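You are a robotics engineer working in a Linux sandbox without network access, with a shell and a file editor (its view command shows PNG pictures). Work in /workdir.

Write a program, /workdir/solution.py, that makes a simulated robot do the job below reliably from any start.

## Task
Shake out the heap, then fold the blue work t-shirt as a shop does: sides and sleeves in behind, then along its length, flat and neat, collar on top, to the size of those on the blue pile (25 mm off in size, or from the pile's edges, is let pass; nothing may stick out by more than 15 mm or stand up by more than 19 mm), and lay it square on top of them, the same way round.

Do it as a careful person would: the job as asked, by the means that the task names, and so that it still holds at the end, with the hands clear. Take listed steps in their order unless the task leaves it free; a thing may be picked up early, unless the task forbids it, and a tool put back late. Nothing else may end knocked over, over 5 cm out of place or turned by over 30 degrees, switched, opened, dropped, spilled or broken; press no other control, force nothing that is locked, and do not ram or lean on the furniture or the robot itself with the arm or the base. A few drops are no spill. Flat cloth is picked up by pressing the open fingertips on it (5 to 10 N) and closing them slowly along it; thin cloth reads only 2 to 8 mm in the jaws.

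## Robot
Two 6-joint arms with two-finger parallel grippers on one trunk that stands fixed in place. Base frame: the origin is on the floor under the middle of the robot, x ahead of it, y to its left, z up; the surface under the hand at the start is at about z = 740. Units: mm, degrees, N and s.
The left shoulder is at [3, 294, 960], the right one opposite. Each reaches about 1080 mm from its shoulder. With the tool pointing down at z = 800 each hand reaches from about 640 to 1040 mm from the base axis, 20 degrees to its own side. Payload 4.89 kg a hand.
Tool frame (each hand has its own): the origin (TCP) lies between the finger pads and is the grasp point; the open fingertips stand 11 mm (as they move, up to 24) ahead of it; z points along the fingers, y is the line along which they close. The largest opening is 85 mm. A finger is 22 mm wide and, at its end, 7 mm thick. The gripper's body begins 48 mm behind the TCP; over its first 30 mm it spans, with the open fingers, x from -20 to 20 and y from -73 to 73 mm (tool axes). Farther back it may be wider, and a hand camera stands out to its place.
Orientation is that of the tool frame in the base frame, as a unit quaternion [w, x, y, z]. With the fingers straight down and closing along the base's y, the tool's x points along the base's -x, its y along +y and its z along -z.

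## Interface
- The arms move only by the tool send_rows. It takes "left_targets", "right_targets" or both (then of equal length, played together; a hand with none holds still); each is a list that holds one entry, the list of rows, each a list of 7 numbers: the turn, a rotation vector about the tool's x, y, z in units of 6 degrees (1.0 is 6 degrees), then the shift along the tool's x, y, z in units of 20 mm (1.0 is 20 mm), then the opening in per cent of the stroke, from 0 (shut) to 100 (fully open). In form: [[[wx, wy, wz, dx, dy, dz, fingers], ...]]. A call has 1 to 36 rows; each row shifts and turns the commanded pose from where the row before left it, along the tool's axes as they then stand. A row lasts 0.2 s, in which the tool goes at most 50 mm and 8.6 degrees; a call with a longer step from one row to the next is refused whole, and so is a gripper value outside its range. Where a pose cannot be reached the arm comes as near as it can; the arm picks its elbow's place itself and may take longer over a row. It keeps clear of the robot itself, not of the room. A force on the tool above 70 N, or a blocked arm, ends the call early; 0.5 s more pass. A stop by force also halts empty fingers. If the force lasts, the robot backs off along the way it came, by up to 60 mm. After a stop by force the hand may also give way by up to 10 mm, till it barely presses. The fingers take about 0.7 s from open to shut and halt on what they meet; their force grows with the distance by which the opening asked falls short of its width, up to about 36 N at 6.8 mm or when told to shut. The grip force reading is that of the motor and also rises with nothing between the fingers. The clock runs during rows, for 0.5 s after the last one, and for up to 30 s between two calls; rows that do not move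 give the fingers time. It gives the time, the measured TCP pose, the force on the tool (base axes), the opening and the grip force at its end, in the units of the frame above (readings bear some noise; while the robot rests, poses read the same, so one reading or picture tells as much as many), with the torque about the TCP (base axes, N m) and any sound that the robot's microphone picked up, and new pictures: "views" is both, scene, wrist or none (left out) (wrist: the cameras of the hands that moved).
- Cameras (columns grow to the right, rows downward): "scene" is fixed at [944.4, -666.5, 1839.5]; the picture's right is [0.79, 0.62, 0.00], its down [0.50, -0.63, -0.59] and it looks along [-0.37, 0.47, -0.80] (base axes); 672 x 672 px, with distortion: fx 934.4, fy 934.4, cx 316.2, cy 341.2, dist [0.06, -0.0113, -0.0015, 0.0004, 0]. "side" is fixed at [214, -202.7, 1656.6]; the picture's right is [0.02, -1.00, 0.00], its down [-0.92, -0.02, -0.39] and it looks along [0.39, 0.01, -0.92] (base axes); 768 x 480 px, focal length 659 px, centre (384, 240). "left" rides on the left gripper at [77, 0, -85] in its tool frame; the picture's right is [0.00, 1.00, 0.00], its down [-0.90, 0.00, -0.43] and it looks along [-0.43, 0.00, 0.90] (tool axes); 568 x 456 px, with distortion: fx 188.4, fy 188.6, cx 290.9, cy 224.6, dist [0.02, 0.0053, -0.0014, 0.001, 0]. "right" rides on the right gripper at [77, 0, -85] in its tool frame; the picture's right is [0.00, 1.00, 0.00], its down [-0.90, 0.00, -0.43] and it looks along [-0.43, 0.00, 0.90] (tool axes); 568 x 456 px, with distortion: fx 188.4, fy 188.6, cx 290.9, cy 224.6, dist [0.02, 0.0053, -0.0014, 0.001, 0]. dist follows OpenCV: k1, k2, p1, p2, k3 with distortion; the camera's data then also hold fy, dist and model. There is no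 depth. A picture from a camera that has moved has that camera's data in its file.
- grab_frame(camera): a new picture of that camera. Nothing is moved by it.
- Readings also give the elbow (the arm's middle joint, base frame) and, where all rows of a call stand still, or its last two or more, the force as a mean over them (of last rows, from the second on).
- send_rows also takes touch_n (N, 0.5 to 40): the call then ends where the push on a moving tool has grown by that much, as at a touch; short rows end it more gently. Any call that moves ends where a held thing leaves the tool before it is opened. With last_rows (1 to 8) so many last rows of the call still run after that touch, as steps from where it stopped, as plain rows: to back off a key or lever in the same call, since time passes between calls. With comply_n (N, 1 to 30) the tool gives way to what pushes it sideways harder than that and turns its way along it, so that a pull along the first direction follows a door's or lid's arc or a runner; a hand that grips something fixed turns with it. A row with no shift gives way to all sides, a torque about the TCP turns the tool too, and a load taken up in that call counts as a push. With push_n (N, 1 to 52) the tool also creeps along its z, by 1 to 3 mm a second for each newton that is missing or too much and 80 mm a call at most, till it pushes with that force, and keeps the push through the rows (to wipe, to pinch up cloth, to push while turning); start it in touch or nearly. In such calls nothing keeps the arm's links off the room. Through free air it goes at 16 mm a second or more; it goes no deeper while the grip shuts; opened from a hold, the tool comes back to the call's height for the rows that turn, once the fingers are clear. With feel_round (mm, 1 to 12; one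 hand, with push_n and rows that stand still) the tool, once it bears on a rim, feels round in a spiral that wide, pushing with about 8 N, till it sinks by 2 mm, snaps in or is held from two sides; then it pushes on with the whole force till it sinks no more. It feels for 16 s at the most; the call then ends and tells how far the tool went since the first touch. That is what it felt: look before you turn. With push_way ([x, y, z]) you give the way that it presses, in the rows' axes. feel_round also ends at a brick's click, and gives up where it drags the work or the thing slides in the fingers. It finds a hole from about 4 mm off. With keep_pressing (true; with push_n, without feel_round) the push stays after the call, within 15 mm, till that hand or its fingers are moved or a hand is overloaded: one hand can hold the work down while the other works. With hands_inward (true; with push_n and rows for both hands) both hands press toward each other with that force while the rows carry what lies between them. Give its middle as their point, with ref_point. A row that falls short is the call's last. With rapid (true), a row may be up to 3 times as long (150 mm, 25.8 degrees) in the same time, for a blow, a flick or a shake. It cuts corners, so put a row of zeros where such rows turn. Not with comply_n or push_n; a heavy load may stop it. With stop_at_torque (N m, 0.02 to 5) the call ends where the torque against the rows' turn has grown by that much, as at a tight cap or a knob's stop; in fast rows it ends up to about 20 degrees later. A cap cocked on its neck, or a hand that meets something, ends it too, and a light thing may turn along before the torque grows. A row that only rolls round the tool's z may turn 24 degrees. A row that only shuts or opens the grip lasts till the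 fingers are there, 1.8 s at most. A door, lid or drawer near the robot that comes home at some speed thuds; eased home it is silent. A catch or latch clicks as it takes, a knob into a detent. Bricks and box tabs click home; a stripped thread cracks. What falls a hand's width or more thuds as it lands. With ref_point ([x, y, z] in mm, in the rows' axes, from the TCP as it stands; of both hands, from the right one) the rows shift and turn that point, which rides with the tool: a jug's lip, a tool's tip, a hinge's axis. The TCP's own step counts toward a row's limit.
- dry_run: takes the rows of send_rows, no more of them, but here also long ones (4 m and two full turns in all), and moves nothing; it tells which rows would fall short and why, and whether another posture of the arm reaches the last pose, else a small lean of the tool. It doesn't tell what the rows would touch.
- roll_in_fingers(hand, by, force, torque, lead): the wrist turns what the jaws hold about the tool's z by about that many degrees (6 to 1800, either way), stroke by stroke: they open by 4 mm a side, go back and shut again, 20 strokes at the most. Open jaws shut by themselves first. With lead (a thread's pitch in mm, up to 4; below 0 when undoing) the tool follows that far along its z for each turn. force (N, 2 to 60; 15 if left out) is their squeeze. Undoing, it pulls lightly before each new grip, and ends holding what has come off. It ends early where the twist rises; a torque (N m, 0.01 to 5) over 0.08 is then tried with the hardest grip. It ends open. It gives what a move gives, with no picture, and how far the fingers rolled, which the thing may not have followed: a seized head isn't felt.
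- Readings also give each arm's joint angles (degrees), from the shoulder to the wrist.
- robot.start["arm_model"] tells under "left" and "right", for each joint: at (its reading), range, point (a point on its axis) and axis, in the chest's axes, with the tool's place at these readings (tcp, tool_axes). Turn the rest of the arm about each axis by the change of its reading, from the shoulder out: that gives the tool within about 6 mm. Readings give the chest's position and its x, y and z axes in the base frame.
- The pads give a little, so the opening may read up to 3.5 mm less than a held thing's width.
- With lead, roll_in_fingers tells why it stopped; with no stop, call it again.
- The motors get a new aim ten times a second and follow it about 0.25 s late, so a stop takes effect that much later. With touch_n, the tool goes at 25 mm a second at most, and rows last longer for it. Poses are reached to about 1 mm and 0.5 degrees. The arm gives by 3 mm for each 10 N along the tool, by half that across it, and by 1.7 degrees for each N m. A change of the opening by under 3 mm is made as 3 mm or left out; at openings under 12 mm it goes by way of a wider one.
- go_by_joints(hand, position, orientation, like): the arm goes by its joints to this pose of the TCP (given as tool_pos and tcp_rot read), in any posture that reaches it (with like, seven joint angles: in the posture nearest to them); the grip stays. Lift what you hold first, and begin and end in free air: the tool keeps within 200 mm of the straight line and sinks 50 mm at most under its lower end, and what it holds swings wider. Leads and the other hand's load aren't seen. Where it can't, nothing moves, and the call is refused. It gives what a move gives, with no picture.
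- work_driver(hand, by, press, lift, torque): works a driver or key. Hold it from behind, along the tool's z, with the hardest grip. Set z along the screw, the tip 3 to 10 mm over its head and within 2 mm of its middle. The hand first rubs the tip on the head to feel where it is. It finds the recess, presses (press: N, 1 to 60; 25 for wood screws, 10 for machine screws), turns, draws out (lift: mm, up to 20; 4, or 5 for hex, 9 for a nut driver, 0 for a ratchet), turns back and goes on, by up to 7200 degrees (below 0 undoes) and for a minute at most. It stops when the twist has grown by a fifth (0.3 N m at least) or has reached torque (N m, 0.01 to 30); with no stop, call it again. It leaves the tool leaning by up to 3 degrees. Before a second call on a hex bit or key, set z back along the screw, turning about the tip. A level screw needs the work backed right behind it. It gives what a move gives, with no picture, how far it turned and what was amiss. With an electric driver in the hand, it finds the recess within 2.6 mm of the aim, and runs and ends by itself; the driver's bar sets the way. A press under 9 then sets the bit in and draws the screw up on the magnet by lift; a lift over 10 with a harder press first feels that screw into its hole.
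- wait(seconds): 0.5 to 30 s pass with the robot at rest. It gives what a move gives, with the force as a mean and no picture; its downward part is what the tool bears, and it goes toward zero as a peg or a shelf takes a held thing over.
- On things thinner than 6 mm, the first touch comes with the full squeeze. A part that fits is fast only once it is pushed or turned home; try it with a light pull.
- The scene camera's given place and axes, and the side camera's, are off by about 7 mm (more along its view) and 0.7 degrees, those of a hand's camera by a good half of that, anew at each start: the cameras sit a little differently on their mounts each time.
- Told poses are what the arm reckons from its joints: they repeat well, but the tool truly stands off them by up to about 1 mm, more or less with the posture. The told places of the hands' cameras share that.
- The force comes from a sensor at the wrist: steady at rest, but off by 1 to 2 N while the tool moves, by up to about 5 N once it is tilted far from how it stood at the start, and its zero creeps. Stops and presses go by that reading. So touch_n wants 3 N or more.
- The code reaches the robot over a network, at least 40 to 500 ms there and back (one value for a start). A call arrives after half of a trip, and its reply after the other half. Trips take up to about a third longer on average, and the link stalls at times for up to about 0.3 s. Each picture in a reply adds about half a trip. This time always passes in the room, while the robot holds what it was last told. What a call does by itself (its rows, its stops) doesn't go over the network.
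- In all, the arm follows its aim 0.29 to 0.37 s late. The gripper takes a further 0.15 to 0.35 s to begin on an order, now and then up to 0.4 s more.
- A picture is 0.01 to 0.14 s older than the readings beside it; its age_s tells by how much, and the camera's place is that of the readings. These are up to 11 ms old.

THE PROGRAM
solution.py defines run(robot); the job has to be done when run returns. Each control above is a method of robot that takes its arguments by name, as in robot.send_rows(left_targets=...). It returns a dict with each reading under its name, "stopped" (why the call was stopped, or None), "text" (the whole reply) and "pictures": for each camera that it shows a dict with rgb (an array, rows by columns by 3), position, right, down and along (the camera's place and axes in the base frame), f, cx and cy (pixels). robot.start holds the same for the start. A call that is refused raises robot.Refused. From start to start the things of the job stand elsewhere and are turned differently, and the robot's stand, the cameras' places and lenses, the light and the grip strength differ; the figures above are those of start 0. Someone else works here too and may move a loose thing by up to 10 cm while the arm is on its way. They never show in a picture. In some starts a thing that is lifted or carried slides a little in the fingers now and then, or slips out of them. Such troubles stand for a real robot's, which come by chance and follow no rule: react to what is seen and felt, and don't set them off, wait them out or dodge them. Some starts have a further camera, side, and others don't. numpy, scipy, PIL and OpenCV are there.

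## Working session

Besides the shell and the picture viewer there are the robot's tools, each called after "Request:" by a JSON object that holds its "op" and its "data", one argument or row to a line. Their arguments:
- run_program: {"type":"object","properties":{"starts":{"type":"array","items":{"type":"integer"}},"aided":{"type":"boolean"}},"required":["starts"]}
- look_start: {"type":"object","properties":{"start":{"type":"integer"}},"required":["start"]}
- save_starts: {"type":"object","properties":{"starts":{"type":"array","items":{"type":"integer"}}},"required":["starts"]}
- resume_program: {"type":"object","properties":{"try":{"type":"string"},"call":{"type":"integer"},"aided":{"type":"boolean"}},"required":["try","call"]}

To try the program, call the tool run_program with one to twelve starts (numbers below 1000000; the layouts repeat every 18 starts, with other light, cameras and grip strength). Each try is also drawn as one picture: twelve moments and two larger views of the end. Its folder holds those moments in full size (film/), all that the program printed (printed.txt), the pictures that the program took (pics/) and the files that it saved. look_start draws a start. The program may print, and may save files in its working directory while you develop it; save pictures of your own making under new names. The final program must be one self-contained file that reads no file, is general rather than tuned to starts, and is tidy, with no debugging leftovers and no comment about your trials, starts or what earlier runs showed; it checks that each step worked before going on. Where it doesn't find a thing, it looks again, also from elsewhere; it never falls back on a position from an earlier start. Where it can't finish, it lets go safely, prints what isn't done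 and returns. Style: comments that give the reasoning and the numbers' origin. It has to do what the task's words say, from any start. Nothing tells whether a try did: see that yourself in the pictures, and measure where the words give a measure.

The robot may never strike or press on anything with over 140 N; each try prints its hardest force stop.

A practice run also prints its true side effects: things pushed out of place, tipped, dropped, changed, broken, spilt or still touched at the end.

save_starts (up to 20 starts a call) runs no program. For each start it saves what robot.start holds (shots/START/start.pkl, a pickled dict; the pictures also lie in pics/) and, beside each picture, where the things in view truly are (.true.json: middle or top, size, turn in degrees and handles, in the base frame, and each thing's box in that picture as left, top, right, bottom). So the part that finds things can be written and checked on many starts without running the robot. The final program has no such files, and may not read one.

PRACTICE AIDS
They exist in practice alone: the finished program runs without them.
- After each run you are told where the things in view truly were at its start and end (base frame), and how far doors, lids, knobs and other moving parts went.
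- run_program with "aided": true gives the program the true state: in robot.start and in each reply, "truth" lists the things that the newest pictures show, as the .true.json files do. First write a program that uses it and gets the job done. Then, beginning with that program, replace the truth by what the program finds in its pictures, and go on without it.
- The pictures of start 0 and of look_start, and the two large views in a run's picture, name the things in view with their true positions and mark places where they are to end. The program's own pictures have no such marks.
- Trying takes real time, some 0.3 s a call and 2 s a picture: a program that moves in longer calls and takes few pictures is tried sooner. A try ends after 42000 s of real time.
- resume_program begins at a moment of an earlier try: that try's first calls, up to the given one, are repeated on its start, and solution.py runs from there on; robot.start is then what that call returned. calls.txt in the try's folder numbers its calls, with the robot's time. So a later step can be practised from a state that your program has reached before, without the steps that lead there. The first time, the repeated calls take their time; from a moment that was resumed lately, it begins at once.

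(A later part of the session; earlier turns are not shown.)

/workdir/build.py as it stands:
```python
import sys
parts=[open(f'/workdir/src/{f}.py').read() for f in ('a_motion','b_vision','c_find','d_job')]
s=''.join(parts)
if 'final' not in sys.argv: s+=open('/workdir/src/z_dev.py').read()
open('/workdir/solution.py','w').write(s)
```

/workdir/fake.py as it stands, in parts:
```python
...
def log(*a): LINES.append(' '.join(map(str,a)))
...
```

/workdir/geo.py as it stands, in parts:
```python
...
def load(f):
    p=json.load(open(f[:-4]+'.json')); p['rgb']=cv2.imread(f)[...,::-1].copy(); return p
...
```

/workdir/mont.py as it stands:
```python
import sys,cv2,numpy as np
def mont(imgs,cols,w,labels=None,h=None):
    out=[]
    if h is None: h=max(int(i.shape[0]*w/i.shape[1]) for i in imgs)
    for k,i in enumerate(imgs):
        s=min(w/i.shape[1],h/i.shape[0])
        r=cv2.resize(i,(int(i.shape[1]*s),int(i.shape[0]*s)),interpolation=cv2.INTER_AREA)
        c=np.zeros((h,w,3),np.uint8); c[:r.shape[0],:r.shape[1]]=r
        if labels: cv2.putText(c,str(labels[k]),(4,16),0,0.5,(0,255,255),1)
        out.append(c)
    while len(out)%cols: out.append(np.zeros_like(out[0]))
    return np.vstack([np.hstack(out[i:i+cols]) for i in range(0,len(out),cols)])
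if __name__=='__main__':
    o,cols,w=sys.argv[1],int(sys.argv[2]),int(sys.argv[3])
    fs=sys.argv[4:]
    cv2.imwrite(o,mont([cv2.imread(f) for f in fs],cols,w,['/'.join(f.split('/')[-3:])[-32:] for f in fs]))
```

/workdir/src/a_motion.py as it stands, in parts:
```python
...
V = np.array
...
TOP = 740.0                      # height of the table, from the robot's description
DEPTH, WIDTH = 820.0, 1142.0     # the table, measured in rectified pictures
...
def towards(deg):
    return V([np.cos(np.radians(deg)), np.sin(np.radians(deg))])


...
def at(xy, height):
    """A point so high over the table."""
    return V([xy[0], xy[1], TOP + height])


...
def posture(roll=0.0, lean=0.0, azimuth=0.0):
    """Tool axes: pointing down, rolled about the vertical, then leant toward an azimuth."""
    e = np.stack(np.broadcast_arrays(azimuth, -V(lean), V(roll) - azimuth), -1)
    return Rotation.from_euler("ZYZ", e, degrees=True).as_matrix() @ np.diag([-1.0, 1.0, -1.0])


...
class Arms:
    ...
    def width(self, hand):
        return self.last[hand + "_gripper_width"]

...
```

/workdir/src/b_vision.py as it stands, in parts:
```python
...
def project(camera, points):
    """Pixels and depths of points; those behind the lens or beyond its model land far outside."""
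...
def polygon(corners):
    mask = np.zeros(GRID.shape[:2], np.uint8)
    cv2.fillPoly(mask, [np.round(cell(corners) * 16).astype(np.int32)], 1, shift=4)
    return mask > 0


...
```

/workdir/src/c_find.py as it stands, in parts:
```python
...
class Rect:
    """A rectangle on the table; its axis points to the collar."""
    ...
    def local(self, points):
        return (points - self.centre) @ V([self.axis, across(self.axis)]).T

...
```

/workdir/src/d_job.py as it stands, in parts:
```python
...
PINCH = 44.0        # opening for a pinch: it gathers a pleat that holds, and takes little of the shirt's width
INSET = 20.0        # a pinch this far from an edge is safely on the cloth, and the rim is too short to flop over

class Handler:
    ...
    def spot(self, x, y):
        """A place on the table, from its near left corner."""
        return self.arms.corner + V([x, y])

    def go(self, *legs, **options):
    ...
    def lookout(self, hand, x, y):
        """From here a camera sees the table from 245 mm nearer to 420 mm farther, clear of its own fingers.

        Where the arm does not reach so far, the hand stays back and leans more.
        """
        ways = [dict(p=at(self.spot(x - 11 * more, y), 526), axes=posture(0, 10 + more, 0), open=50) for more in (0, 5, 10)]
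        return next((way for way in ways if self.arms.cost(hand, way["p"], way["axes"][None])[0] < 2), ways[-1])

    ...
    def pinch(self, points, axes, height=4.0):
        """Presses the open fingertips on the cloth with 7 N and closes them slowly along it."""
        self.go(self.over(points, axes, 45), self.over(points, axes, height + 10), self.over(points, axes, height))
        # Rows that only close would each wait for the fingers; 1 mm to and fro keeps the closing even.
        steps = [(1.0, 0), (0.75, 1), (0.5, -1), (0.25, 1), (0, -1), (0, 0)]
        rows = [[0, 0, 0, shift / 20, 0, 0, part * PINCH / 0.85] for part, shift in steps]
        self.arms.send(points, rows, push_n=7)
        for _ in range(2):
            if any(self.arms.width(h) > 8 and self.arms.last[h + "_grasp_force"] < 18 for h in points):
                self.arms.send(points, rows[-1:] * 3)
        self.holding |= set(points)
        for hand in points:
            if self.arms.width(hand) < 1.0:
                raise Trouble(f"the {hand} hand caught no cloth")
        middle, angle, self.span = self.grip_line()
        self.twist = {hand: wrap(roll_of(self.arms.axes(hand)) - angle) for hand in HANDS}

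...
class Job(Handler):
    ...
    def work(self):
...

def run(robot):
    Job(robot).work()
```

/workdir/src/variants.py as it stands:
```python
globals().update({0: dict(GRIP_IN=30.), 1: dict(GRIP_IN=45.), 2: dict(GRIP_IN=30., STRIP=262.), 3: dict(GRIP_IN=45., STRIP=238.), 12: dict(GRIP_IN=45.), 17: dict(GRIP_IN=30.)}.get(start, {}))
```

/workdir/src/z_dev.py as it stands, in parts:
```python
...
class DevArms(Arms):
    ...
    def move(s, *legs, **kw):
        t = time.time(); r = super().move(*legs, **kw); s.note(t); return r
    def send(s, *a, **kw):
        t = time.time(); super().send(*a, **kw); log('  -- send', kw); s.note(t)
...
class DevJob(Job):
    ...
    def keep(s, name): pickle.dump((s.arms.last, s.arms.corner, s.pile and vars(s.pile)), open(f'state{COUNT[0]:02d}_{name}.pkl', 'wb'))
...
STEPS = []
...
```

```bash
cd /workdir && cat > v/end.py <<'E'
# usage: end.py run [starts]  -> v/e.png (top view in the pile's true frame + side view)
import sys,os; sys.path.insert(0,'/workdir')
from vt import *
from v.t2 import PIL
def ortho(cam,c,yaw,h,s=1.0,L=230,W=200):
    ax=towards(yaw); u,w=np.mgrid[L:-L:-1/s,W:-W:-1/s]
    P=np.dstack([c[0]+u*ax[0]-w*ax[1],c[1]+u*ax[1]+w*ax[0],np.full(u.shape,TOP+h)])
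    return cv2.remap(cam['rgb'],project(cam,P)[0].astype(np.float32),None,cv2.INTER_CUBIC)
if __name__=='__main__':
  ims=[];lab=[]
  for d in sorted(glob.glob(f'/workdir/runs/{sys.argv[1]}_start*'),key=lambda d:int(d.split('start')[1])):
    st=int(d.split('start')[1])
    if sys.argv[2:] and str(st) not in sys.argv[2:]: continue
    f=glob.glob(d+'/state*_end.pkl')
    if not f: continue
    last,corner,pile=pickle.load(open(f[0],'rb')); p=PIL[st%18]
    im=ortho(last['pictures']['right'],p,p[2]+90,50).astype(np.float32); im=np.clip(im*150/np.percentile(im,80),0,255).astype(np.uint8)[...,::-1].copy()
    cv2.rectangle(im,(200-143,230-186),(200+143,230+186),(0,255,255),1)
    g=glob.glob(d+'/state*_side.pkl')
    sd=np.zeros((120,400,3),np.uint8)
    if g:
        r=pickle.load(open(g[0],'rb'))[0]['pictures']['right']['rgb'][::-1,::-1,::-1][220:310,140:440].astype(np.float32); sd=cv2.resize(np.clip(r*150/np.percentile(r,80),0,255).astype(np.uint8),(400,120),interpolation=cv2.INTER_CUBIC)
    ims.append(np.vstack([im,sd])); lab.append(st)
    for o in last.get('truth') or []:
        if o['name']=='blue work t-shirt': print(st,{k:v for k,v in o.items() if k not in('name','box','own_corners')})
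  cv2.imwrite('/workdir/v/e.png',mont(ims,3,400,lab))
E
python v/end.py 019; python mont.py v/a.png 6 290 $(for s in 0 1 2 3 17; do ls runs/019_start$s/look*_over.png | sed -n 2,4p; done) $(ls runs/019_start12/look*_over.png | sed -n 2,4p)
```

```text
0 {'centre': [533.0, -455.0, 792.0], 'corners': [[663.0, -293.0, 766.0], [387.0, -303.0, 794.0], [350.0, -536.0, 784.0], [658.0, -634.0, 772.0]], 'top_z': 829.0, 'lies_open': 0.33, 'neck': [716.0, -477.0, 781.0]}
1 {'centre': [599.0, -309.0, 794.0], 'corners': [[770.0, -191.0, 796.0], [448.0, -173.0, 803.0], [427.0, -420.0, 804.0], [758.0, -454.0, 790.0]], 'top_z': 825.0, 'lies_open': 0.3, 'neck': [783.0, -328.0, 781.0]}
2 {'centre': [384.0, -319.0, 790.0], 'corners': [[563.0, -179.0, 782.0], [245.0, -164.0, 796.0], [204.0, -413.0, 806.0], [514.0, -487.0, 754.0]], 'top_z': 815.0, 'lies_open': 0.3, 'neck': [558.0, -343.0, 781.0]}
3 {'centre': [545.0, -352.0, 795.0], 'corners': [[702.0, -512.0, 779.0], [687.0, -209.0, 796.0], [386.0, -235.0, 795.0], [371.0, -462.0, 796.0]], 'top_z': 837.0, 'lies_open': 0.29, 'neck': [721.0, -392.0, 781.0]}
12 {'centre': [587.0, -101.0, 745.0], 'corners': [[954.0, 94.0, 755.0], [370.0, 160.0, 747.0], [342.0, -339.0, 749.0], [915.0, -364.0, 742.0]], 'top_z': 780.0, 'lies_open': 0.92, 'neck': [278.0, -73.0, 742.0]}
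17 {'centre': [615.0, -255.0, 792.0], 'corners': [[801.0, -139.0, 793.0], [488.0, -93.0, 795.0], [427.0, -337.0, 800.0], [725.0, -448.0, 797.0]], 'top_z': 819.0, 'lies_open': 0.31, 'neck': [790.0, -289.0, 781.0]}
```

View /workdir/v/e.png

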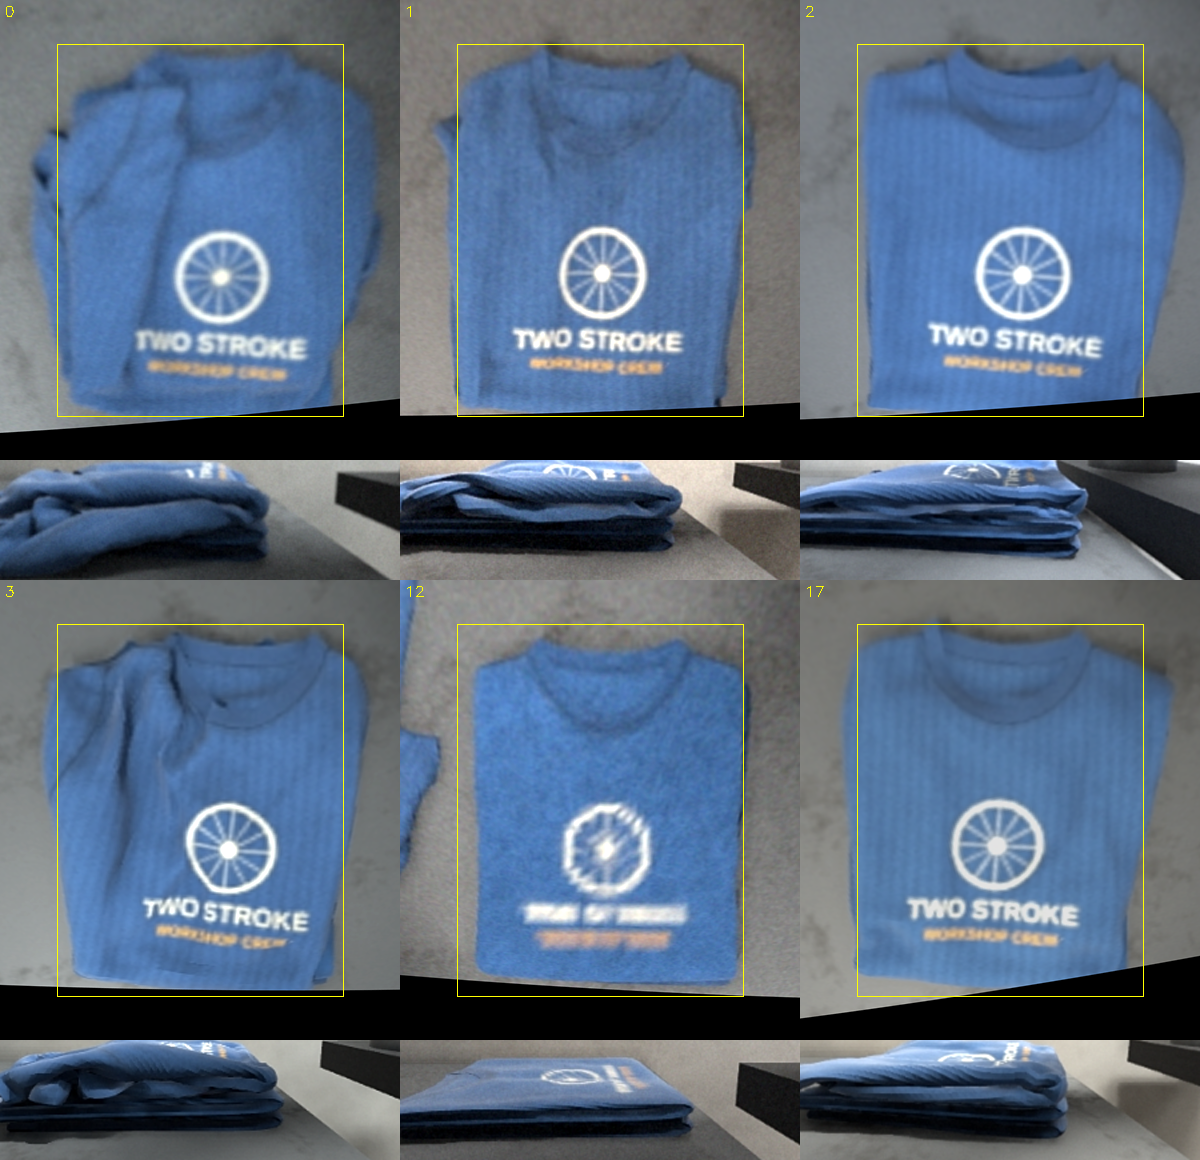

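View /workdir/v/a.png

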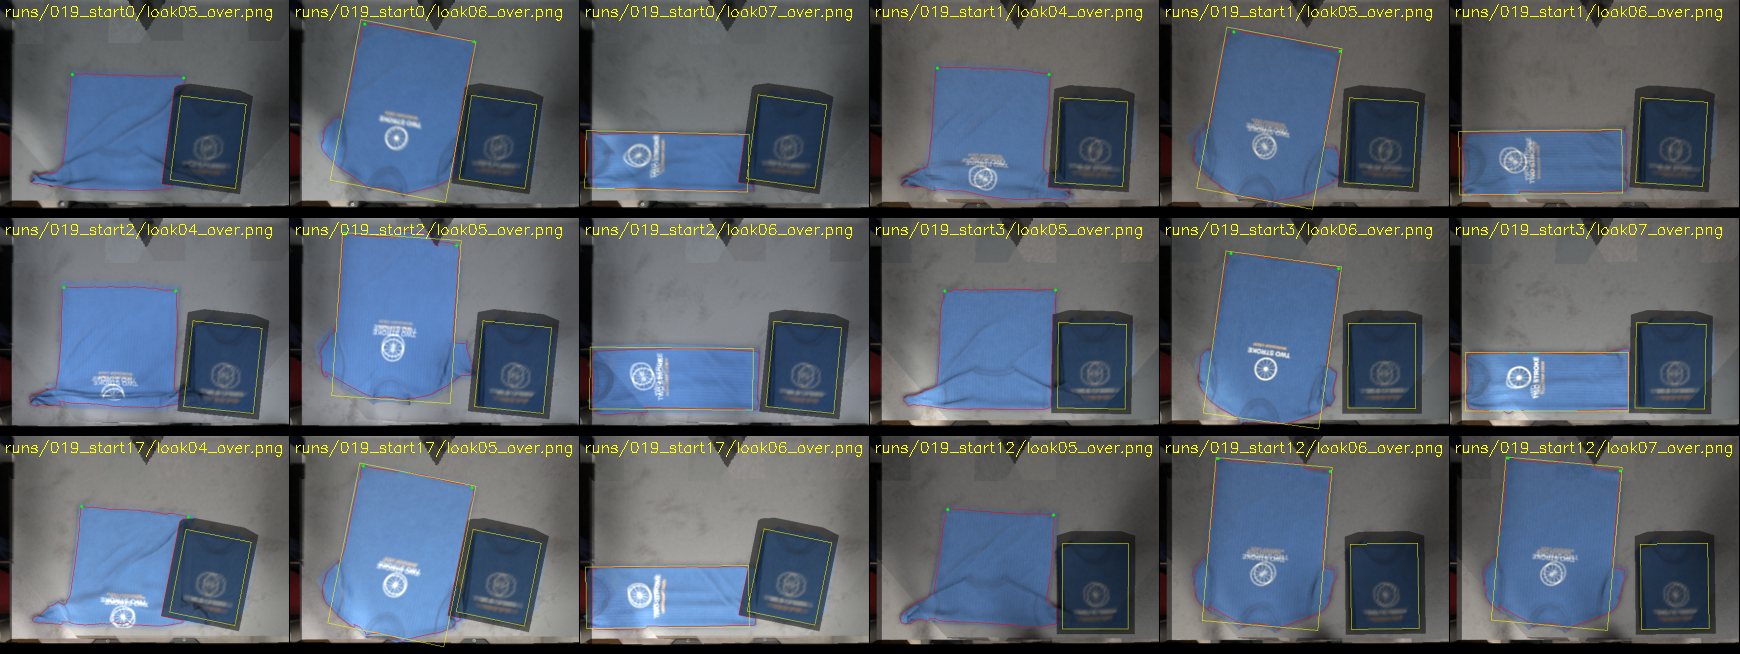

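```bash
cd /workdir; for s in 0 1 2 3 17; do echo "== $s $(ls runs/019_start$s/pics | grep -c side.png)"; grep -A400 "===== lay_flat" runs/019_start$s/log.txt | grep -B1 "OVERVIEW" | cut -c1-330; done; sed -n '/===== fold_length/,$p' runs/019_start1/log.txt | cut -c1-190; tail -14 runs/019_start1/calls.txt | cut -c1-150
```

```text
== 0 1
      truth [[648, -694, 2], [736, -239, 4], [259, -98, 5], [177, -597, 1]] neck [  50. -343.    2.] open 0.91 top 42.0
OVERVIEW 6 corner [274. 336.] pile [ 520.3 -457.8] -8.2 341 268 area 304516.0 hem [array([996.,  82.]), array([ 924., -360.])] ('body', array([ 371.1, -408.7]), 169.1, 474)
--
      truth [[127, -629, 26], [185, -638, 7], [81, -136, 6], [212, -108, 5]] neck [181.  17.   2.] open 0.45 top 39.0
OVERVIEW 7 corner [274. 336.] pile [ 521.8 -451.4] -8.0 340 280 area 138012.0 hem None ('strip', array([ 167.7, -303.7]), 88.6, 232)
== 1 1
      truth [[624, -684, 2], [691, -220, 2], [224, -117, 1], [83, -684, 19]] neck [  15. -339.    2.] open 0.94 top 36.0
OVERVIEW 5 corner [366. 542.] pile [ 610.5 -304.1] -3.7 342 277 area 315932.0 hem [array([1056.,  292.]), array([ 978., -138.])] ('body', array([ 341.8, -394.2]), 169.4, 475)
--
      truth [[117, -670, 2], [213, -661, 2], [73, -139, 1], [236, -133, 5]] neck [156.  -5.   2.] open 0.5 top 27.0
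OVERVIEW 6 corner [366. 542.] pile [ 610.4 -306.6] -3.4 342 272 area 163776.0 hem None ('strip', array([ 163.8, -317.5]), 90.8, 255)
== 2 1
      truth [[723, -645, 2], [760, -181, 2], [260, -116, 1], [174, -678, 20]] neck [  86. -361.    2.] open 0.94 top 35.0
OVERVIEW 5 corner [186. 550.] pile [ 402.7 -304. ] -5.7 347 281 area 319392.0 hem [array([940., 374.]), array([894., -76.])] ('body', array([ 414.8, -382.3]), 176.2, 481)
--
      truth [[129, -661, 2], [207, -665, 2], [84, -139, 3], [231, -122, 5]] neck [167.  -9.   2.] open 0.51 top 25.0
OVERVIEW 6 corner [186. 550.] pile [ 402.2 -307. ] -5.6 347 275 area 166016.0 hem None ('strip', array([ 170.3, -320.5]), 89.6, 249)
== 3 1
      truth [[614, -683, 11], [665, -232, 2], [223, -136, 1], [68, -647, 17]] neck [ -11. -355.    0.] open 0.91 top 31.0
OVERVIEW 6 corner [326. 492.] pile [ 548.4 -357.6] -0.2 344 273 area 314844.0 hem [array([1002.,  254.]), array([ 940., -182.])] ('body', array([ 326.8, -405.6]), 172.1, 473)
--
      truth [[132, -684, 2], [183, -683, 2], [39, -169, 1], [221, -149, 5]] neck [165. -22.   2.] open 0.47 top 31.0
OVERVIEW 7 corner [326. 492.] pile [ 547.7 -352.5] -1.0 343 282 area 154908.0 hem None ('strip', array([ 157.5, -344.6]), 90.0, 236)
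== 17 1
      truth [[615, -703, 2], [700, -242, 2], [229, -129, 1], [81, -640, 1]] neck [   6. -336.    2.] open 0.93 top 41.0
OVERVIEW 5 corner [372. 544.] pile [ 619.5 -252.5] -11.7 340 282 area 310108.0 hem [array([1070.,  296.]), array([ 982., -144.])] ('body', array([ 339.5, -404.1]), 168.7, 479)
--
      truth [[123, -643, 19], [203, -653, 11], [75, -137, 1], [235, -109, 5]] neck [168.  12.   2.] open 0.49 top 42.0
OVERVIEW 6 corner [372. 544.] pile [ 621.8 -255.1] -11.5 339 280 area 152464.0 hem None ('strip', array([ 169.1, -305.7]), 90.6, 248)
===== fold_length 01:08:23
HOVER {'left': (array([  84.8, -356.5]), 1), 'right': (array([ 246.8, -354.3]), 1)}
  -- rows 15 {'room': 125, 'limits': 97, 'arms': 40} lean {'left': 7, 'right': 7}
     real 4 clock 139.7  
      left [  84.1 -356.7  108.3] err [-0.9 -0.2 -0.7] F [0.4, 0.3, -0.6] w 44.5 0.0
      right [ 248.1 -353.4  110.1] err [1.3 1.  2.1] F [-0.1, -0.2, 0.0] w 44.0 0.1
      truth [[117, -670, 2], [213, -661, 2], [73, -139, 1], [236, -133, 5]] neck [156.  -5.   2.] open 0.5 top 27.0
PINCH {'left': (array([  84.8, -356.5]), 1), 'right': (array([ 246.8, -354.3]), 1)}
  -- rows 4 {'room': 76, 'limits': 84, 'arms': 45} lean {'left': 6, 'right': 0}
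     real 8 clock 141.8  
      left [  85.  -356.4    5.2] err [-0.   0.1  0.2] F [-0.5, 0.2, 0.0] w 44.5 0.1
      right [ 246.4 -354.5    3.8] err [-0.4 -0.2 -0.2] F [-0.9, 0.1, 1.2] w 44.5 0.1
      truth [[117, -670, 2], [213, -661, 2], [73, -139, 1], [236, -133, 5]] neck [156.  -5.   2.] open 0.5 top 27.0
  -- send {'push_n': 7}
     real 52 clock 144.7  
      left [  85.5 -357.     4.7] err [ 0.5 -0.5 -0.3] F [0.7, -1.3, 6.7] w 6.7 9.4
      right [ 247.2 -354.3    4.3] err [ 0.4 -0.   0.3] F [-1.2, -1.2, 9.6] w 7.6 18.2
      truth [[110, -658, 2], [214, -650, 2], [72, -152, 1], [235, -149, 5]] neck [154. -23.   2.] open 0.48 top 27.0
  -- rows 41 {'room': 53, 'limits': 39, 'arms': 42} lean {'left': 60, 'right': 12}
     real 160 clock 154.8  
      left [ 466.9 -775.8  433. ] err [ 2.9  2.9 -4. ] F [1.0, 0.1, -2.3] w 4.8 19.6
      right [ 453.6 -944.1  431. ] err [-0.5  0.1 -6. ] F [0.1, 2.0, -0.3] w 6.4 15.6
      truth [[452, -804, 125], [445, -963, 123], [446, -931, 155], [486, -843, 164]] neck [ 494. -865.   97.] open 0.09 top 450.0
  -- rows 25 {'room': 46, 'limits': 40, 'arms': 43} lean {'left': 55, 'right': 12}
     real 82 clock 160.8  
      left [  85.9 -757.6   55. ] err [ 0.2 -1.6  2. ] F [1.2, -0.7, 0.5] w 4.8 19.5
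      right [  76.1 -920.6   54.9] err [0.3 0.9 1.9] F [2.5, -0.3, 1.8] w 6.4 16.8
      truth [[369, -780, 46], [340, -957, 44], [319, -925, 47], [313, -838, 57]] neck [ 417. -870.   41.] open 0.29 top 88.0
  -- rows 24 {'room': 61, 'limits': 39, 'arms': 55} lean {'left': 12, 'right': 12}
     real 35 clock 167.1  
      left [ 220.3 -250.7  525. ] err [ 1.3 -0.7 -1. ] F [0.0, -0.3, -0.4] w 50.1 0.1
      right [  55.2 -918.9  164.3] err [-1.   0.5 -0.6] F [0.1, -0.3, -0.2] w 45.6 0.0
      truth [[370, -780, 46], [340, -957, 44], [319, -926, 47], [314, -839, 56]] neck [ 417. -870.   41.] open 0.3 top 85.0
  -- rows 12 {'room': 65, 'limits': 76, 'arms': 439} lean {'left': 12, 'right': 12}
     real 3 clock 170.4  
      left [ 218.5 -250.1  526.7] err [-0.5 -0.1  0.7] F [-0.9, 0.1, -0.6] w 50.1 0.0
      right [ 304.7 -849.7  526.4] err [ 0.3 -1.2  0.4] F [-0.2, -0.2, -0.3] w 50.4 0.1
      truth [[370, -780, 46], [340, -957, 44], [319, -926, 47], [314, -839, 56]] neck [ 417. -870.   41.] open 0.3 top 85.0
  -- rows 15 {'room': 125, 'limits': 74, 'arms': 279} lean {'left': 12, 'right': 55}
     real 4 clock 175.5  
      left [ 218.9 -120.8  525.9] err [-0.1 -0.8 -0.1] F [0.0, -0.3, -0.2] w 50.1 0.0
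      right [ 187.1 -597.8  130.8] err [2.7 0.7 0.8] F [-0.8, 0.3, 0.0] w 50.4 0.0
      truth [[370, -780, 46], [340, -957, 44], [319, -926, 47], [314, -839, 56]] neck [ 417. -870.   41.] open 0.3 top 85.0
29 119.3 s send_rows
30 121.2 s send_rows
31 128.2 s send_rows
32 131.5 s send_rows
33 134.9 s send_rows
34 139.7 s send_rows
35 141.8 s send_rows
36 144.7 s send_rows
37 152.9 s send_rows
38 154.8 s send_rows
39 160.8 s send_rows
40 167.1 s send_rows
41 170.4 s send_rows
42 175.5 s send_rows
```

```bash
cd /workdir && sed -n '/===== fold_sides/,$p' runs/019_start12/log.txt | cut -c1-200 | head -14; grep -h "real" runs/019_start1/log.txt | awk '{print $2,$4}' | tr '\n' ';'
```

```text
===== fold_sides 01:10:28
HOVER {'left': (array([  79.7, -485.5]), -5), 'right': (array([ 681.5, -537.3]), -5)}
  -- rows 15 {'room': 119, 'limits': 196, 'arms': -13} lean {'left': 7, 'right': 12}
     real 3 clock 133.5  ['left hand out of reach, approached as far as the arm can: row 12 (row 12: the arm would meet the other arm; short by 18.0 mm and 0.0 degrees)', 'right hand out of reach, app
      left [ 111.1 -430.3  208.3] err [31.6 55.2 99.3] F [-0.1, -0.2, 0.0] w 44.4 0.1
      right [ 582.4 -601.2  198.6] err [-99.5 -63.9  88.6] F [-0.6, 0.1, 0.4] w 44.4 0.1
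      truth [[682, -644, 11], [723, -195, 16], [248, -133, 9], [201, -604, 1]] neck [  50. -351.    2.] open 0.92 top 40.0
===== put_down 01:10:31
  -- rows 8 {'room': 79, 'limits': 156, 'arms': 55} lean {'left': 0, 'right': 0}
     real 2 clock 136.0  ['left hand out of reach, approached as far as the arm can: row 5 (row 5: the arm would meet the other arm; short by 16.0 mm and 0.0 degrees)']
      left [ 111.1 -430.1  212.9] err [   0.     0.2 -105.4] F [-0.3, 0.2, -0.2] w 44.4 0.0
      right [ 582.5 -601.7  217.8] err [  0.1  -0.5 -90.8] F [0.1, 0.2, -0.3] w 44.4 0.1
      truth [[682, -644, 11], [723, -195, 16], [248, -133, 9], [201, -604, 1]] neck [  50. -351.    2.] open 0.92 top 40.0
  -- rows 12 {'room': 123, 'limits': 175, 'arms': 94} lean {'left': 10, 'right': 10}
3 2.8;3 6.2;4 11.0;26 13.8;45 16.8;142 28.1;50 32.0;28 34.1;32 36.4;68 41.5;36 44.5;43 48.0;85 54.4;101 61.1;35 64.5;3 68.0;4 72.9;14 75.9;31 78.6;69 84.4;20 86.4;67 92.0;41 96.1;5 100.8;4 105.5;12 108.5;29 111.2;116 121.2;87 128.2;38 131.5;3 134.9;4 139.7;8 141.8;52 144.7;160 154.8;82 160.8;35 167.1;3 170.4;4 175.5;
```

```bash
cd /workdir && for s in 0 2 3 17; do echo "== $s"; sed -n '/===== fold_length/,$p' runs/019_start$s/log.txt | grep -A14 "send {" | grep -v "real\|rows" | cut -c1-150; done; python mont.py v/a.png 4 420 $(for s in 0 2 3 17; do ls runs/019_start$s/film/* | sed -n 10,11p; done)
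```

```text
== 0
  -- send {'push_n': 7}
      left [  81.2 -341.2    4.6] err [ 0.7 -1.7 -0.4] F [0.4, -0.5, 10.9] w 3.6 13.1
      right [ 253.5 -343.3    4.5] err [0.3 0.4 0.5] F [0.0, -0.4, 9.3] w 6.4 3.8
      truth [[124, -622, 15], [183, -633, 4], [80, -148, 7], [212, -119, 5]] neck [179.   6.   2.] open 0.44 top 33.0
      left [ 472.7 -732.4  431. ] err [-1.1 -2.1 -6. ] F [0.0, -2.7, 0.0] w 3.2 10.5
      right [ 452.3 -904.7  431.7] err [ 3.2  0.2 -5.3] F [-0.1, 0.3, -0.6] w 2.0 36.0
      truth [[482, -679, 110], [413, -973, 99], [443, -872, 115], [466, -757, 123]] neck [ 475. -814.   63.] open 0.11 top 447.0
      left [ 100.6 -677.2   52.9] err [ 2.   0.  -0.1] F [0.7, -1.0, 0.7] w 2.8 10.4
      right [  76.6 -851.1   53.1] err [2.7 0.7 0.1] F [1.6, -0.2, 0.6] w 2.0 36.0
      truth [[390, -645, 6], [306, -950, 8], [348, -866, 51], [372, -741, 40]] neck [ 442. -813.   41.] open 0.32 top 91.0
== 2
  -- send {'push_n': 7}
      left [  76.7 -358.3    4.6] err [ 0.3 -0.5 -0.4] F [0.0, 0.5, 12.7] w 8.0 20.4
      right [ 265.4 -358.2    4.7] err [-0.1  1.   0.7] F [-1.0, -2.0, 9.4] w 8.0 20.6
      truth [[130, -650, 2], [214, -650, 1], [84, -155, 3], [232, -139, 5]] neck [168. -26.   2.] open 0.48 top 31.0
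      left [ 437.6 -780.4  432.4] err [ 0.4  1.3 -4.6] F [0.0, 0.1, 0.0] w 6.0 16.3
      right [ 419.1 -972.9  433.4] err [ 0.6  0.7 -3.6] F [-0.3, -0.1, -1.1] w 6.8 18.9
      truth [[429, -820, 134], [406, -1007, 124], [412, -895, 157], [443, -921, 189]] neck [ 446. -891.  100.] open 0.08 top 454.0
      left [  63.3 -744.5   54. ] err [3.2 0.4 1. ] F [2.6, 0.0, 4.7] w 6.4 17.0
      right [  40.4 -935.9   56.1] err [-1.   0.9  3.1] F [2.0, -1.1, 2.6] w 6.4 17.7
      truth [[340, -802, 44], [299, -1015, 23], [298, -885, 45], [294, -896, 55]] neck [ 372. -893.   41.] open 0.3 top 78.0
== 3
  -- send {'push_n': 7}
      left [  84.9 -382.4    5. ] err [1.8 0.1 0.1] F [-0.4, 0.0, 7.1] w 3.5 15.3
      right [ 229.7 -381.4    6.1] err [-0.   1.2  1.1] F [0.6, 0.2, 8.8] w 6.7 11.8
      truth [[118, -664, 2], [178, -670, 2], [38, -179, 1], [221, -162, 5]] neck [165. -35.   2.] open 0.45 top 30.0
      left [ 437.3 -774.8  431.4] err [-0.1 -1.1 -5.6] F [-2.4, 2.8, -4.8] w 3.2 13.3
      right [ 434.7 -923.9  432.3] err [-0.3 -1.4 -4.7] F [0.4, 0.1, -0.4] w 4.5 37.2
      truth [[436, -753, 113], [420, -945, 119], [418, -823, 150], [426, -813, 119]] neck [ 441. -879.   80.] open 0.09 top 448.0
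      left [  59.7 -769.    52.9] err [ 1.1 -1.6 -0.1] F [0.8, 0.3, -0.2] w 3.2 14.7
      right [  56.6 -916.1   54.9] err [0.6 0.1 1.9] F [1.4, 0.1, 2.0] w 4.5 36.8
      truth [[323, -716, 47], [331, -946, 48], [313, -827, 45], [345, -777, 42]] neck [ 394. -884.   41.] open 0.29 top 97.0
== 17
  -- send {'push_n': 7}
      left [  76.5 -344.4    4.4] err [0.5 0.3 0.4] F [1.0, 1.2, 7.6] w 5.2 30.7
      right [ 263.8 -340.7    3.8] err [-0.2  2.  -0.2] F [-0.5, 0.5, 7.0] w 5.5 22.1
      truth [[124, -637, 2], [206, -644, 2], [74, -151, 1], [234, -123, 5]] neck [164.  -3.   2.] open 0.47 top 30.0
      left [ 484.8 -747.6  430.2] err [ 3.9  0.9 -6.8] F [0.2, -0.1, -2.1] w 4.4 30.5
      right [ 445.4 -935.5  433.1] err [ 2.5  0.4 -3.9] F [-1.3, 0.6, 0.0] w 5.2 21.1
      truth [[473, -772, 131], [422, -947, 119], [481, -871, 150], [476, -847, 178]] neck [ 480. -836.   95.] open 0.09 top 449.0
      left [ 109.5 -673.4   54.7] err [ 0.  -0.3  1.7] F [1.9, -0.2, 2.1] w 4.4 31.0
      right [  71.8 -859.1   54.5] err [0.4 1.4 1.5] F [1.4, -0.2, 1.2] w 5.2 20.8
      truth [[383, -738, 46], [343, -928, 42], [354, -841, 48], [334, -818, 59]] neck [ 419. -833.   41.] open 0.3 top 79.0
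```

View /workdir/v/a.png

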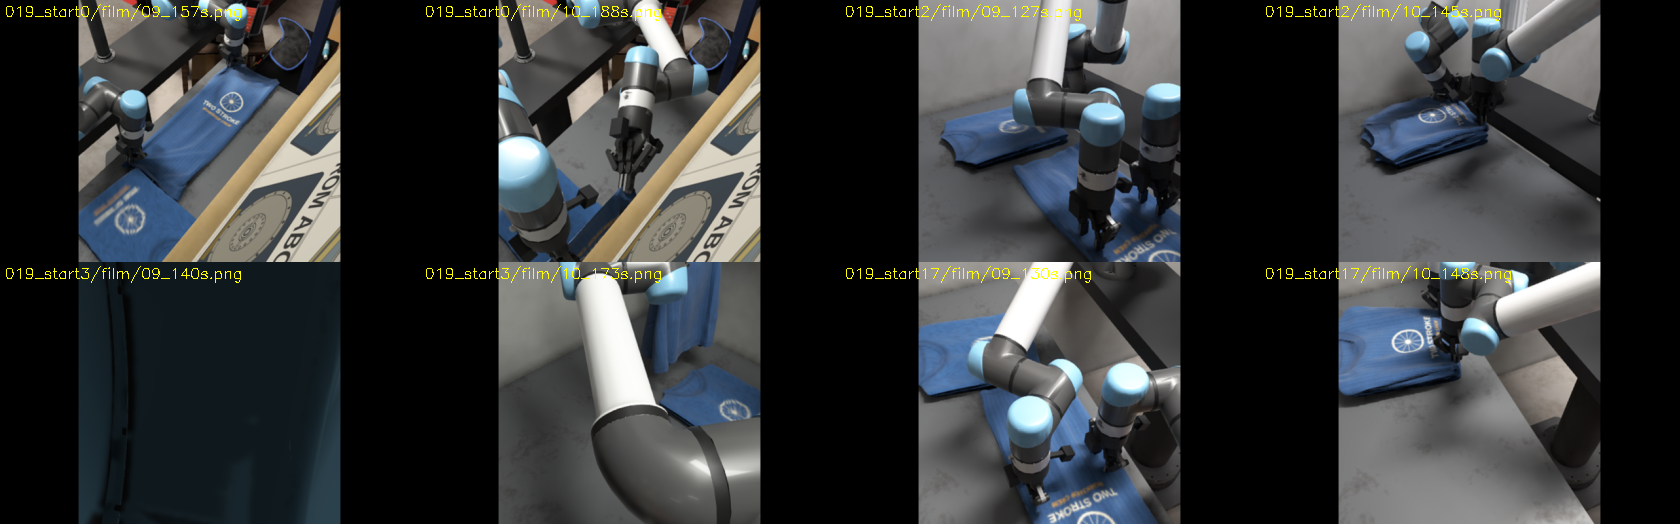

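```bash
cd /workdir && for s in 0 1 2 3 17; do c=$(grep -B8 "OVERVIEW.*strip" runs/019_start$s/log.txt | grep -o "clock [0-9.]*" | tail -1 | cut -d' ' -f2); echo $s $c $(grep " $c s" runs/019_start$s/calls.txt) $(grep -A3 "===== fold_length" runs/019_start$s/log.txt | grep -c x); sed -n '/===== fold_length/,$p' runs/019_start$s/log.txt | grep "rows" | sed -n 2,4p; done; head -3 runs/019_start1/calls.txt
python - <<'E'
s=open('src/d_job.py').read()
old=s[s.index("        # Rows that only close would each wait"):s.index("        for _ in range(2):\n            if any(self.arms.width(h) > 8")]
new='''        # The tool goes no deeper once the grip shuts, so the push is built up first.
        # Rows that only close would each wait for the fingers; 1 mm to and fro keeps the closing even.
        steps = [(1.0, 0)] * PRESS_ROWS + [(1 - i / CLOSE_ROWS, (-1) ** i) for i in range(1, CLOSE_ROWS + 1)] + [(0, 0)]
        rows = [[0, 0, 0, shift / 20, 0, 0, part * PINCH / 0.85] for part, shift in steps]
        self.arms.send(points, rows, push_n=PRESS)
'''
s=s.replace(old,new).replace("INSET = 20.0 ","PRESS, PRESS_ROWS, CLOSE_ROWS = 9.0, 4, 4\nINSET = 20.0 ")
open('src/d_job.py','w').write(s)
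s=open('src/z_dev.py').read()
s=s[:s.index("def run(robot):")]+'''def run(robot):
    import glob
    start = int(re.search(r'start(\\d+)', os.getcwd()).group(1))
    G = globals(); G['start'] = start
    exec(open('/workdir/src/variants.py').read(), G)
    for f in sorted(glob.glob(f'/workdir/queue/{start}_*.py')):
        try: os.rename(f, 'variant.py')
        except OSError:
            try: __import__('shutil').move(f, 'variant.py')
            except OSError: continue
        log('VARIANT', f, open('variant.py').read()); exec(open('variant.py').read(), G); break
    job = G.get('JOB', DevJob)(robot)
    try:
        if robot.start['clock'] > 0:
            _, job.arms.corner, pile = pickle.load(open(sorted(glob.glob(f"/workdir/runs/{G.get('SRC', '019')}_start{start}/state*_over.pkl"))[-1], 'rb'))
            job.pile = Rect(**pile); job.table = polygon(job.spot(0, 0) + V([[-30, 0], [DEPTH, 0], [DEPTH, -WIDTH], [-30, -WIDTH]]))
            job.find_room = lambda: None
        G['experiment'](job) if 'experiment' in G else job.work()
        final_look(job)
    except Exception:
        log(traceback.format_exc()); print(traceback.format_exc()[-300:])
    print(STEPS)
def final_look(job):
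    x, y = job.pile.centre - job.arms.corner
    job.go(dict(left=job.lookout("left", 219, -250), right=dict(p=at(job.spot(x + 10, y), 400), axes=posture(0, 20, 0), open=85)), look=True); job.keep('end')
    job.go(dict(right=dict(p=at(job.spot(x, y + 330), 150), axes=posture(-90, 50, -90)), left=job.lookout("left", 219, -120)), look=True); job.keep('side')
'''
open('src/z_dev.py','w').write(s)
E
echo > src/variants.py; mkdir -p queue; python build.py; python fake.py 10 1 17
```

```text
0 165.9 41 165.9 s send_rows 0
  -- rows 4 {'room': 76, 'limits': 117, 'arms': 41} lean {'left': 6, 'right': 0}
  -- rows 41 {'room': 89, 'limits': 29, 'arms': 43} lean {'left': 72, 'right': 12}
  -- rows 25 {'room': 98, 'limits': 45, 'arms': 66} lean {'left': 67, 'right': 12}
1 134.9 33 134.9 s send_rows 0
  -- rows 4 {'room': 76, 'limits': 84, 'arms': 45} lean {'left': 6, 'right': 0}
  -- rows 41 {'room': 53, 'limits': 39, 'arms': 42} lean {'left': 60, 'right': 12}
  -- rows 25 {'room': 46, 'limits': 40, 'arms': 43} lean {'left': 55, 'right': 12}
2 119.8 34 119.8 s send_rows 0
  -- rows 4 {'room': 76, 'limits': 35, 'arms': 41} lean {'left': 6, 'right': 0}
  -- rows 41 {'room': 46, 'limits': 42, 'arms': 47} lean {'left': 24, 'right': 12}
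  -- rows 25 {'room': 47, 'limits': 49, 'arms': 51} lean {'left': 21, 'right': 36}
3 155.1 43 155.1 s send_rows 0
  -- rows 4 {'room': 77, 'limits': 91, 'arms': 43} lean {'left': 6, 'right': 6}
  -- rows 40 {'room': 48, 'limits': 44, 'arms': 41} lean {'left': 48, 'right': 12}
  -- rows 25 {'room': 46, 'limits': 44, 'arms': 41} lean {'left': 45, 'right': 12}
17 122.4 33 122.4 s send_rows 0
  -- rows 4 {'room': 76, 'limits': 91, 'arms': 43} lean {'left': 0, 'right': 0}
  -- rows 41 {'room': 60, 'limits': 52, 'arms': 44} lean {'left': 60, 'right': 12}
  -- rows 25 {'room': 52, 'limits': 74, 'arms': 63} lean {'left': 55, 'right': 12}
1 2.8 s send_rows
2 6.2 s send_rows
3 11.0 s send_rows
1 clock 155.3 flat [  15. -350.] -10
    shake_and_lay      NEAR right right row 2 ball 13 19 [   99.3 -1073.   1573.4]
    shake_and_lay      NEAR right right row 2 ball 13 19 [   99.3 -1073.   1573.4]
17 clock 155.3 flat [   0. -350.] -10
    shake_and_lay      NEAR right right row 2 ball 13 18 [   99.8 -1073.5  1573.3]
    shake_and_lay      NEAR right right row 2 ball 13 18 [   99.8 -1073.5  1573.3]
    fold_sides   -- rows 15 {'room': 121, 'limits': 9, 'arms': 142} lean {'left': 7, 'right': 24}
    fold_length   -- rows 13 {'room': 123, 'limits': -5, 'arms': 204} lean {'left': 12, 'right': 50}
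```

```bash
cd /workdir && echo "GRIP_IN=45." > queue/0_a.py; echo "GRIP_IN=60." > queue/1_a.py; echo "GRIP_IN=48." > queue/2_a.py; echo "GRIP_IN=60." > queue/3_a.py; echo "GRIP_IN=72." > queue/17_a.py
```

```text
(no output)
```

Request:
{"op": "resume_program", "data": {
  "try": "019_start1",
  "call": 33,
  "aided": true
}}

```text
start 1: the program ran to its end; ended at 180 s after 10 calls; force stops 0; side effects: none; picture: runs/020_start1/film.png
truly, at the start (base frame, mm): blue work t-shirt middle [704.0, 53.0, 780.0], its own corners (two of the hem, then the upper outer ends) [[587.0, 36.0, 742.0], [711.0, 74.0, 742.0], [628.0, -72.0, 741.0], [617.0, 105.0, 741.0]], the middle of its top edge [840.0, 58.0, 745.0], 13% lying open; folded blue work t-shirt middle [619.0, -309.0, 769.0], turned -92.0 degrees; folded blue work t-shirt middle [625.0, -320.0, 749.0], turned -94.0 degrees
truly, at the end (base frame, mm): blue work t-shirt middle [603.0, -304.0, 794.0], its own corners (two of the hem, then the upper outer ends) [[739.0, -246.0, 788.0], [707.0, -383.0, 798.0], [685.0, -382.0, 801.0], [702.0, -304.0, 798.0]], the middle of its top edge [780.0, -331.0, 781.0], 28% lying open; folded blue work t-shirt middle [619.0, -309.0, 769.0], turned -92.0 degrees; folded blue work t-shirt middle [625.0, -320.0, 749.0], turned -94.0 degrees
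['fold_len']
```

Request:
{"op": "resume_program", "data": {
  "try": "019_start2",
  "call": 34,
  "aided": true
}}

```text
start 2: the program ran to its end; ended at 161 s after 10 calls; force stops 0; side effects: none; picture: runs/021_start2/film.png
truly, at the start (base frame, mm): blue work t-shirt middle [492.0, 78.0, 780.0], its own corners (two of the hem, then the upper outer ends) [[373.0, 85.0, 742.0], [503.0, 97.0, 742.0], [391.0, -29.0, 741.0], [418.0, 146.0, 741.0]], the middle of its top edge [625.0, 54.0, 745.0], 13% lying open; folded blue work t-shirt middle [409.0, -303.0, 769.0], turned -94.0 degrees; folded blue work t-shirt middle [414.0, -316.0, 749.0], turned -96.0 degrees
truly, at the end (base frame, mm): blue work t-shirt middle [384.0, -318.0, 790.0], its own corners (two of the hem, then the upper outer ends) [[526.0, -262.0, 784.0], [509.0, -421.0, 786.0], [477.0, -353.0, 785.0], [476.0, -355.0, 805.0]], the middle of its top edge [558.0, -336.0, 781.0], 29% lying open; folded blue work t-shirt middle [409.0, -303.0, 769.0], turned -94.0 degrees; folded blue work t-shirt middle [414.0, -316.0, 749.0], turned -96.0 degrees
['fold_len']
```

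```bash
cd /workdir; ls runs | tail -3; grep -H "=====" runs/02*/log.txt
```

```text
019_start3
020_start1
021_start2
runs/020_start1/log.txt:===== fold_length 01:58:16
runs/021_start2/log.txt:===== fold_length 02:24:28
```

```bash
cd /workdir && python - <<'E'
s=open('v/end.py').read()
s=s.replace("glob.glob(f'/workdir/runs/{sys.argv[1]}_start*'),key=lambda d:int(d.split('start')[1]))","sum([glob.glob(f'/workdir/runs/{r}_start*') for r in sys.argv[1].split(',')],[]),key=lambda d:(d.split('/')[-1][:3],int(d.split('start')[1])))")
s=s.replace("lab.append(st)","lab.append(d.split('/')[-1]+' '+(open(d+'/variant.py').read().strip()[:30] if os.path.exists(d+'/variant.py') else ''))")
s=s.replace("[220:310,140:440]","[215:305,140:440]")
s=s.replace("""print(st,{k:v for k,v in o.items() if k not in('name','box','own_corners')})""","""
            R_=Rect(p[:2],towards(p[2]+90),1,1); L=lambda q: np.round(np.append(R_.local(V(q[:2])),q[2]-779)).astype(int).tolist()
            print(d[-12:],'top',o['top_z']-779,'mid',L(o['centre']),'neck',L(o['neck']),'corners',[L(q) for q in o['corners']],'hem',[L(q) for q in o['own_corners'][:2]])""")
open('v/end.py','w').write(s)
E
python v/end.py 020,021; for d in 020_start1 021_start2; do sed -n '/===== fold_length/,$p' runs/$d/log.txt | grep -A14 "send {" | grep -v "rows" | cut -c1-150; done
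```

```text
s/020_start1 top 50.0 mid [-16, 4, 15] neck [162, -16, 2] corners [[130, 150, 0], [-163, 136, 19], [-186, -114, 18], [153, -115, 46]] hem [[118, 67, 9], [91, -71, 19]]
s/021_start2 top 41.0 mid [-24, -17, 11] neck [151, -23, 2] corners [[149, 128, 14], [-176, 126, 10], [-192, -127, 18], [134, -165, 4]] hem [[114, 49, 5], [108, -111, 7]]
  -- send {'push_n': 9.0}
     real 43 clock 148.5  
      left [ 101.9 -355.2    4.6] err [ 2.  -0.9 -0.4] F [0.4, -1.6, 11.6] w 6.4 12.3
      right [ 231.  -350.6    4.7] err [-0.5  2.4 -0.3] F [-0.6, -1.4, 11.8] w 7.6 17.1
      truth [[114, -657, 2], [215, -647, 2], [71, -155, 1], [234, -148, 5]] neck [151. -22.   2.] open 0.48 top 29.0
     real 136 clock 158.8  
      left [ 462.5 -794.9  431.4] err [-1.5 -0.7 -5.6] F [1.8, -0.1, -2.7] w 4.8 19.6
      right [ 455.9 -927.5  430.3] err [-0.  -0.3 -6.7] F [0.1, 1.0, -0.7] w 5.9 14.4
      truth [[455, -822, 122], [439, -933, 124], [454, -940, 161], [473, -894, 175]] neck [ 472. -876.   95.] open 0.08 top 451.0
     real 81 clock 164.8  
      left [  86.4 -771.5   54.3] err [ 0.8 -0.   1.3] F [2.2, -0.7, 1.2] w 4.8 19.6
      right [  79.7 -902.9   53.7] err [2.1 1.5 0.7] F [3.5, -0.5, 5.0] w 6.4 14.4
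      truth [[373, -788, 49], [340, -925, 58], [318, -924, 61], [335, -846, 59]] neck [ 414. -873.   41.] open 0.27 top 93.0
  -- send {'push_n': 9.0}
     real 51 clock 130.2  
      left [  94.7 -358.     4.7] err [ 0.5 -0.3  0.7] F [0.3, -0.3, 12.2] w 8.8 18.4
      right [ 248.2 -358.1    5.1] err [0.2 0.2 0.1] F [-0.8, -1.3, 12.6] w 7.6 19.5
      truth [[131, -650, 2], [215, -650, 2], [83, -155, 4], [232, -139, 5]] neck [167. -25.   2.] open 0.48 top 31.0
     real 179 clock 140.7  
      left [ 439.  -796.9  429.5] err [ 3.4  1.4 -7.5] F [0.3, 0.3, -0.2] w 6.4 14.8
      right [ 420.3 -954.   431.4] err [-0.4  1.1 -5.6] F [0.0, -0.7, -1.1] w 6.8 17.4
      truth [[419, -830, 131], [411, -977, 124], [399, -909, 156], [448, -918, 186]] neck [ 451. -894.   99.] open 0.08 top 450.0
     real 132 clock 146.4  
      left [  58.1 -763.    54.4] err [-0.1 -0.3  1.4] F [2.0, 0.1, 2.4] w 6.8 15.1
      right [  44.6 -918.5   54.4] err [1.2 1.  1.4] F [2.2, -1.5, 4.4] w 6.4 16.9
      truth [[340, -812, 44], [323, -970, 47], [291, -903, 46], [289, -905, 65]] neck [ 372. -886.   41.] open 0.28 top 80.0
```

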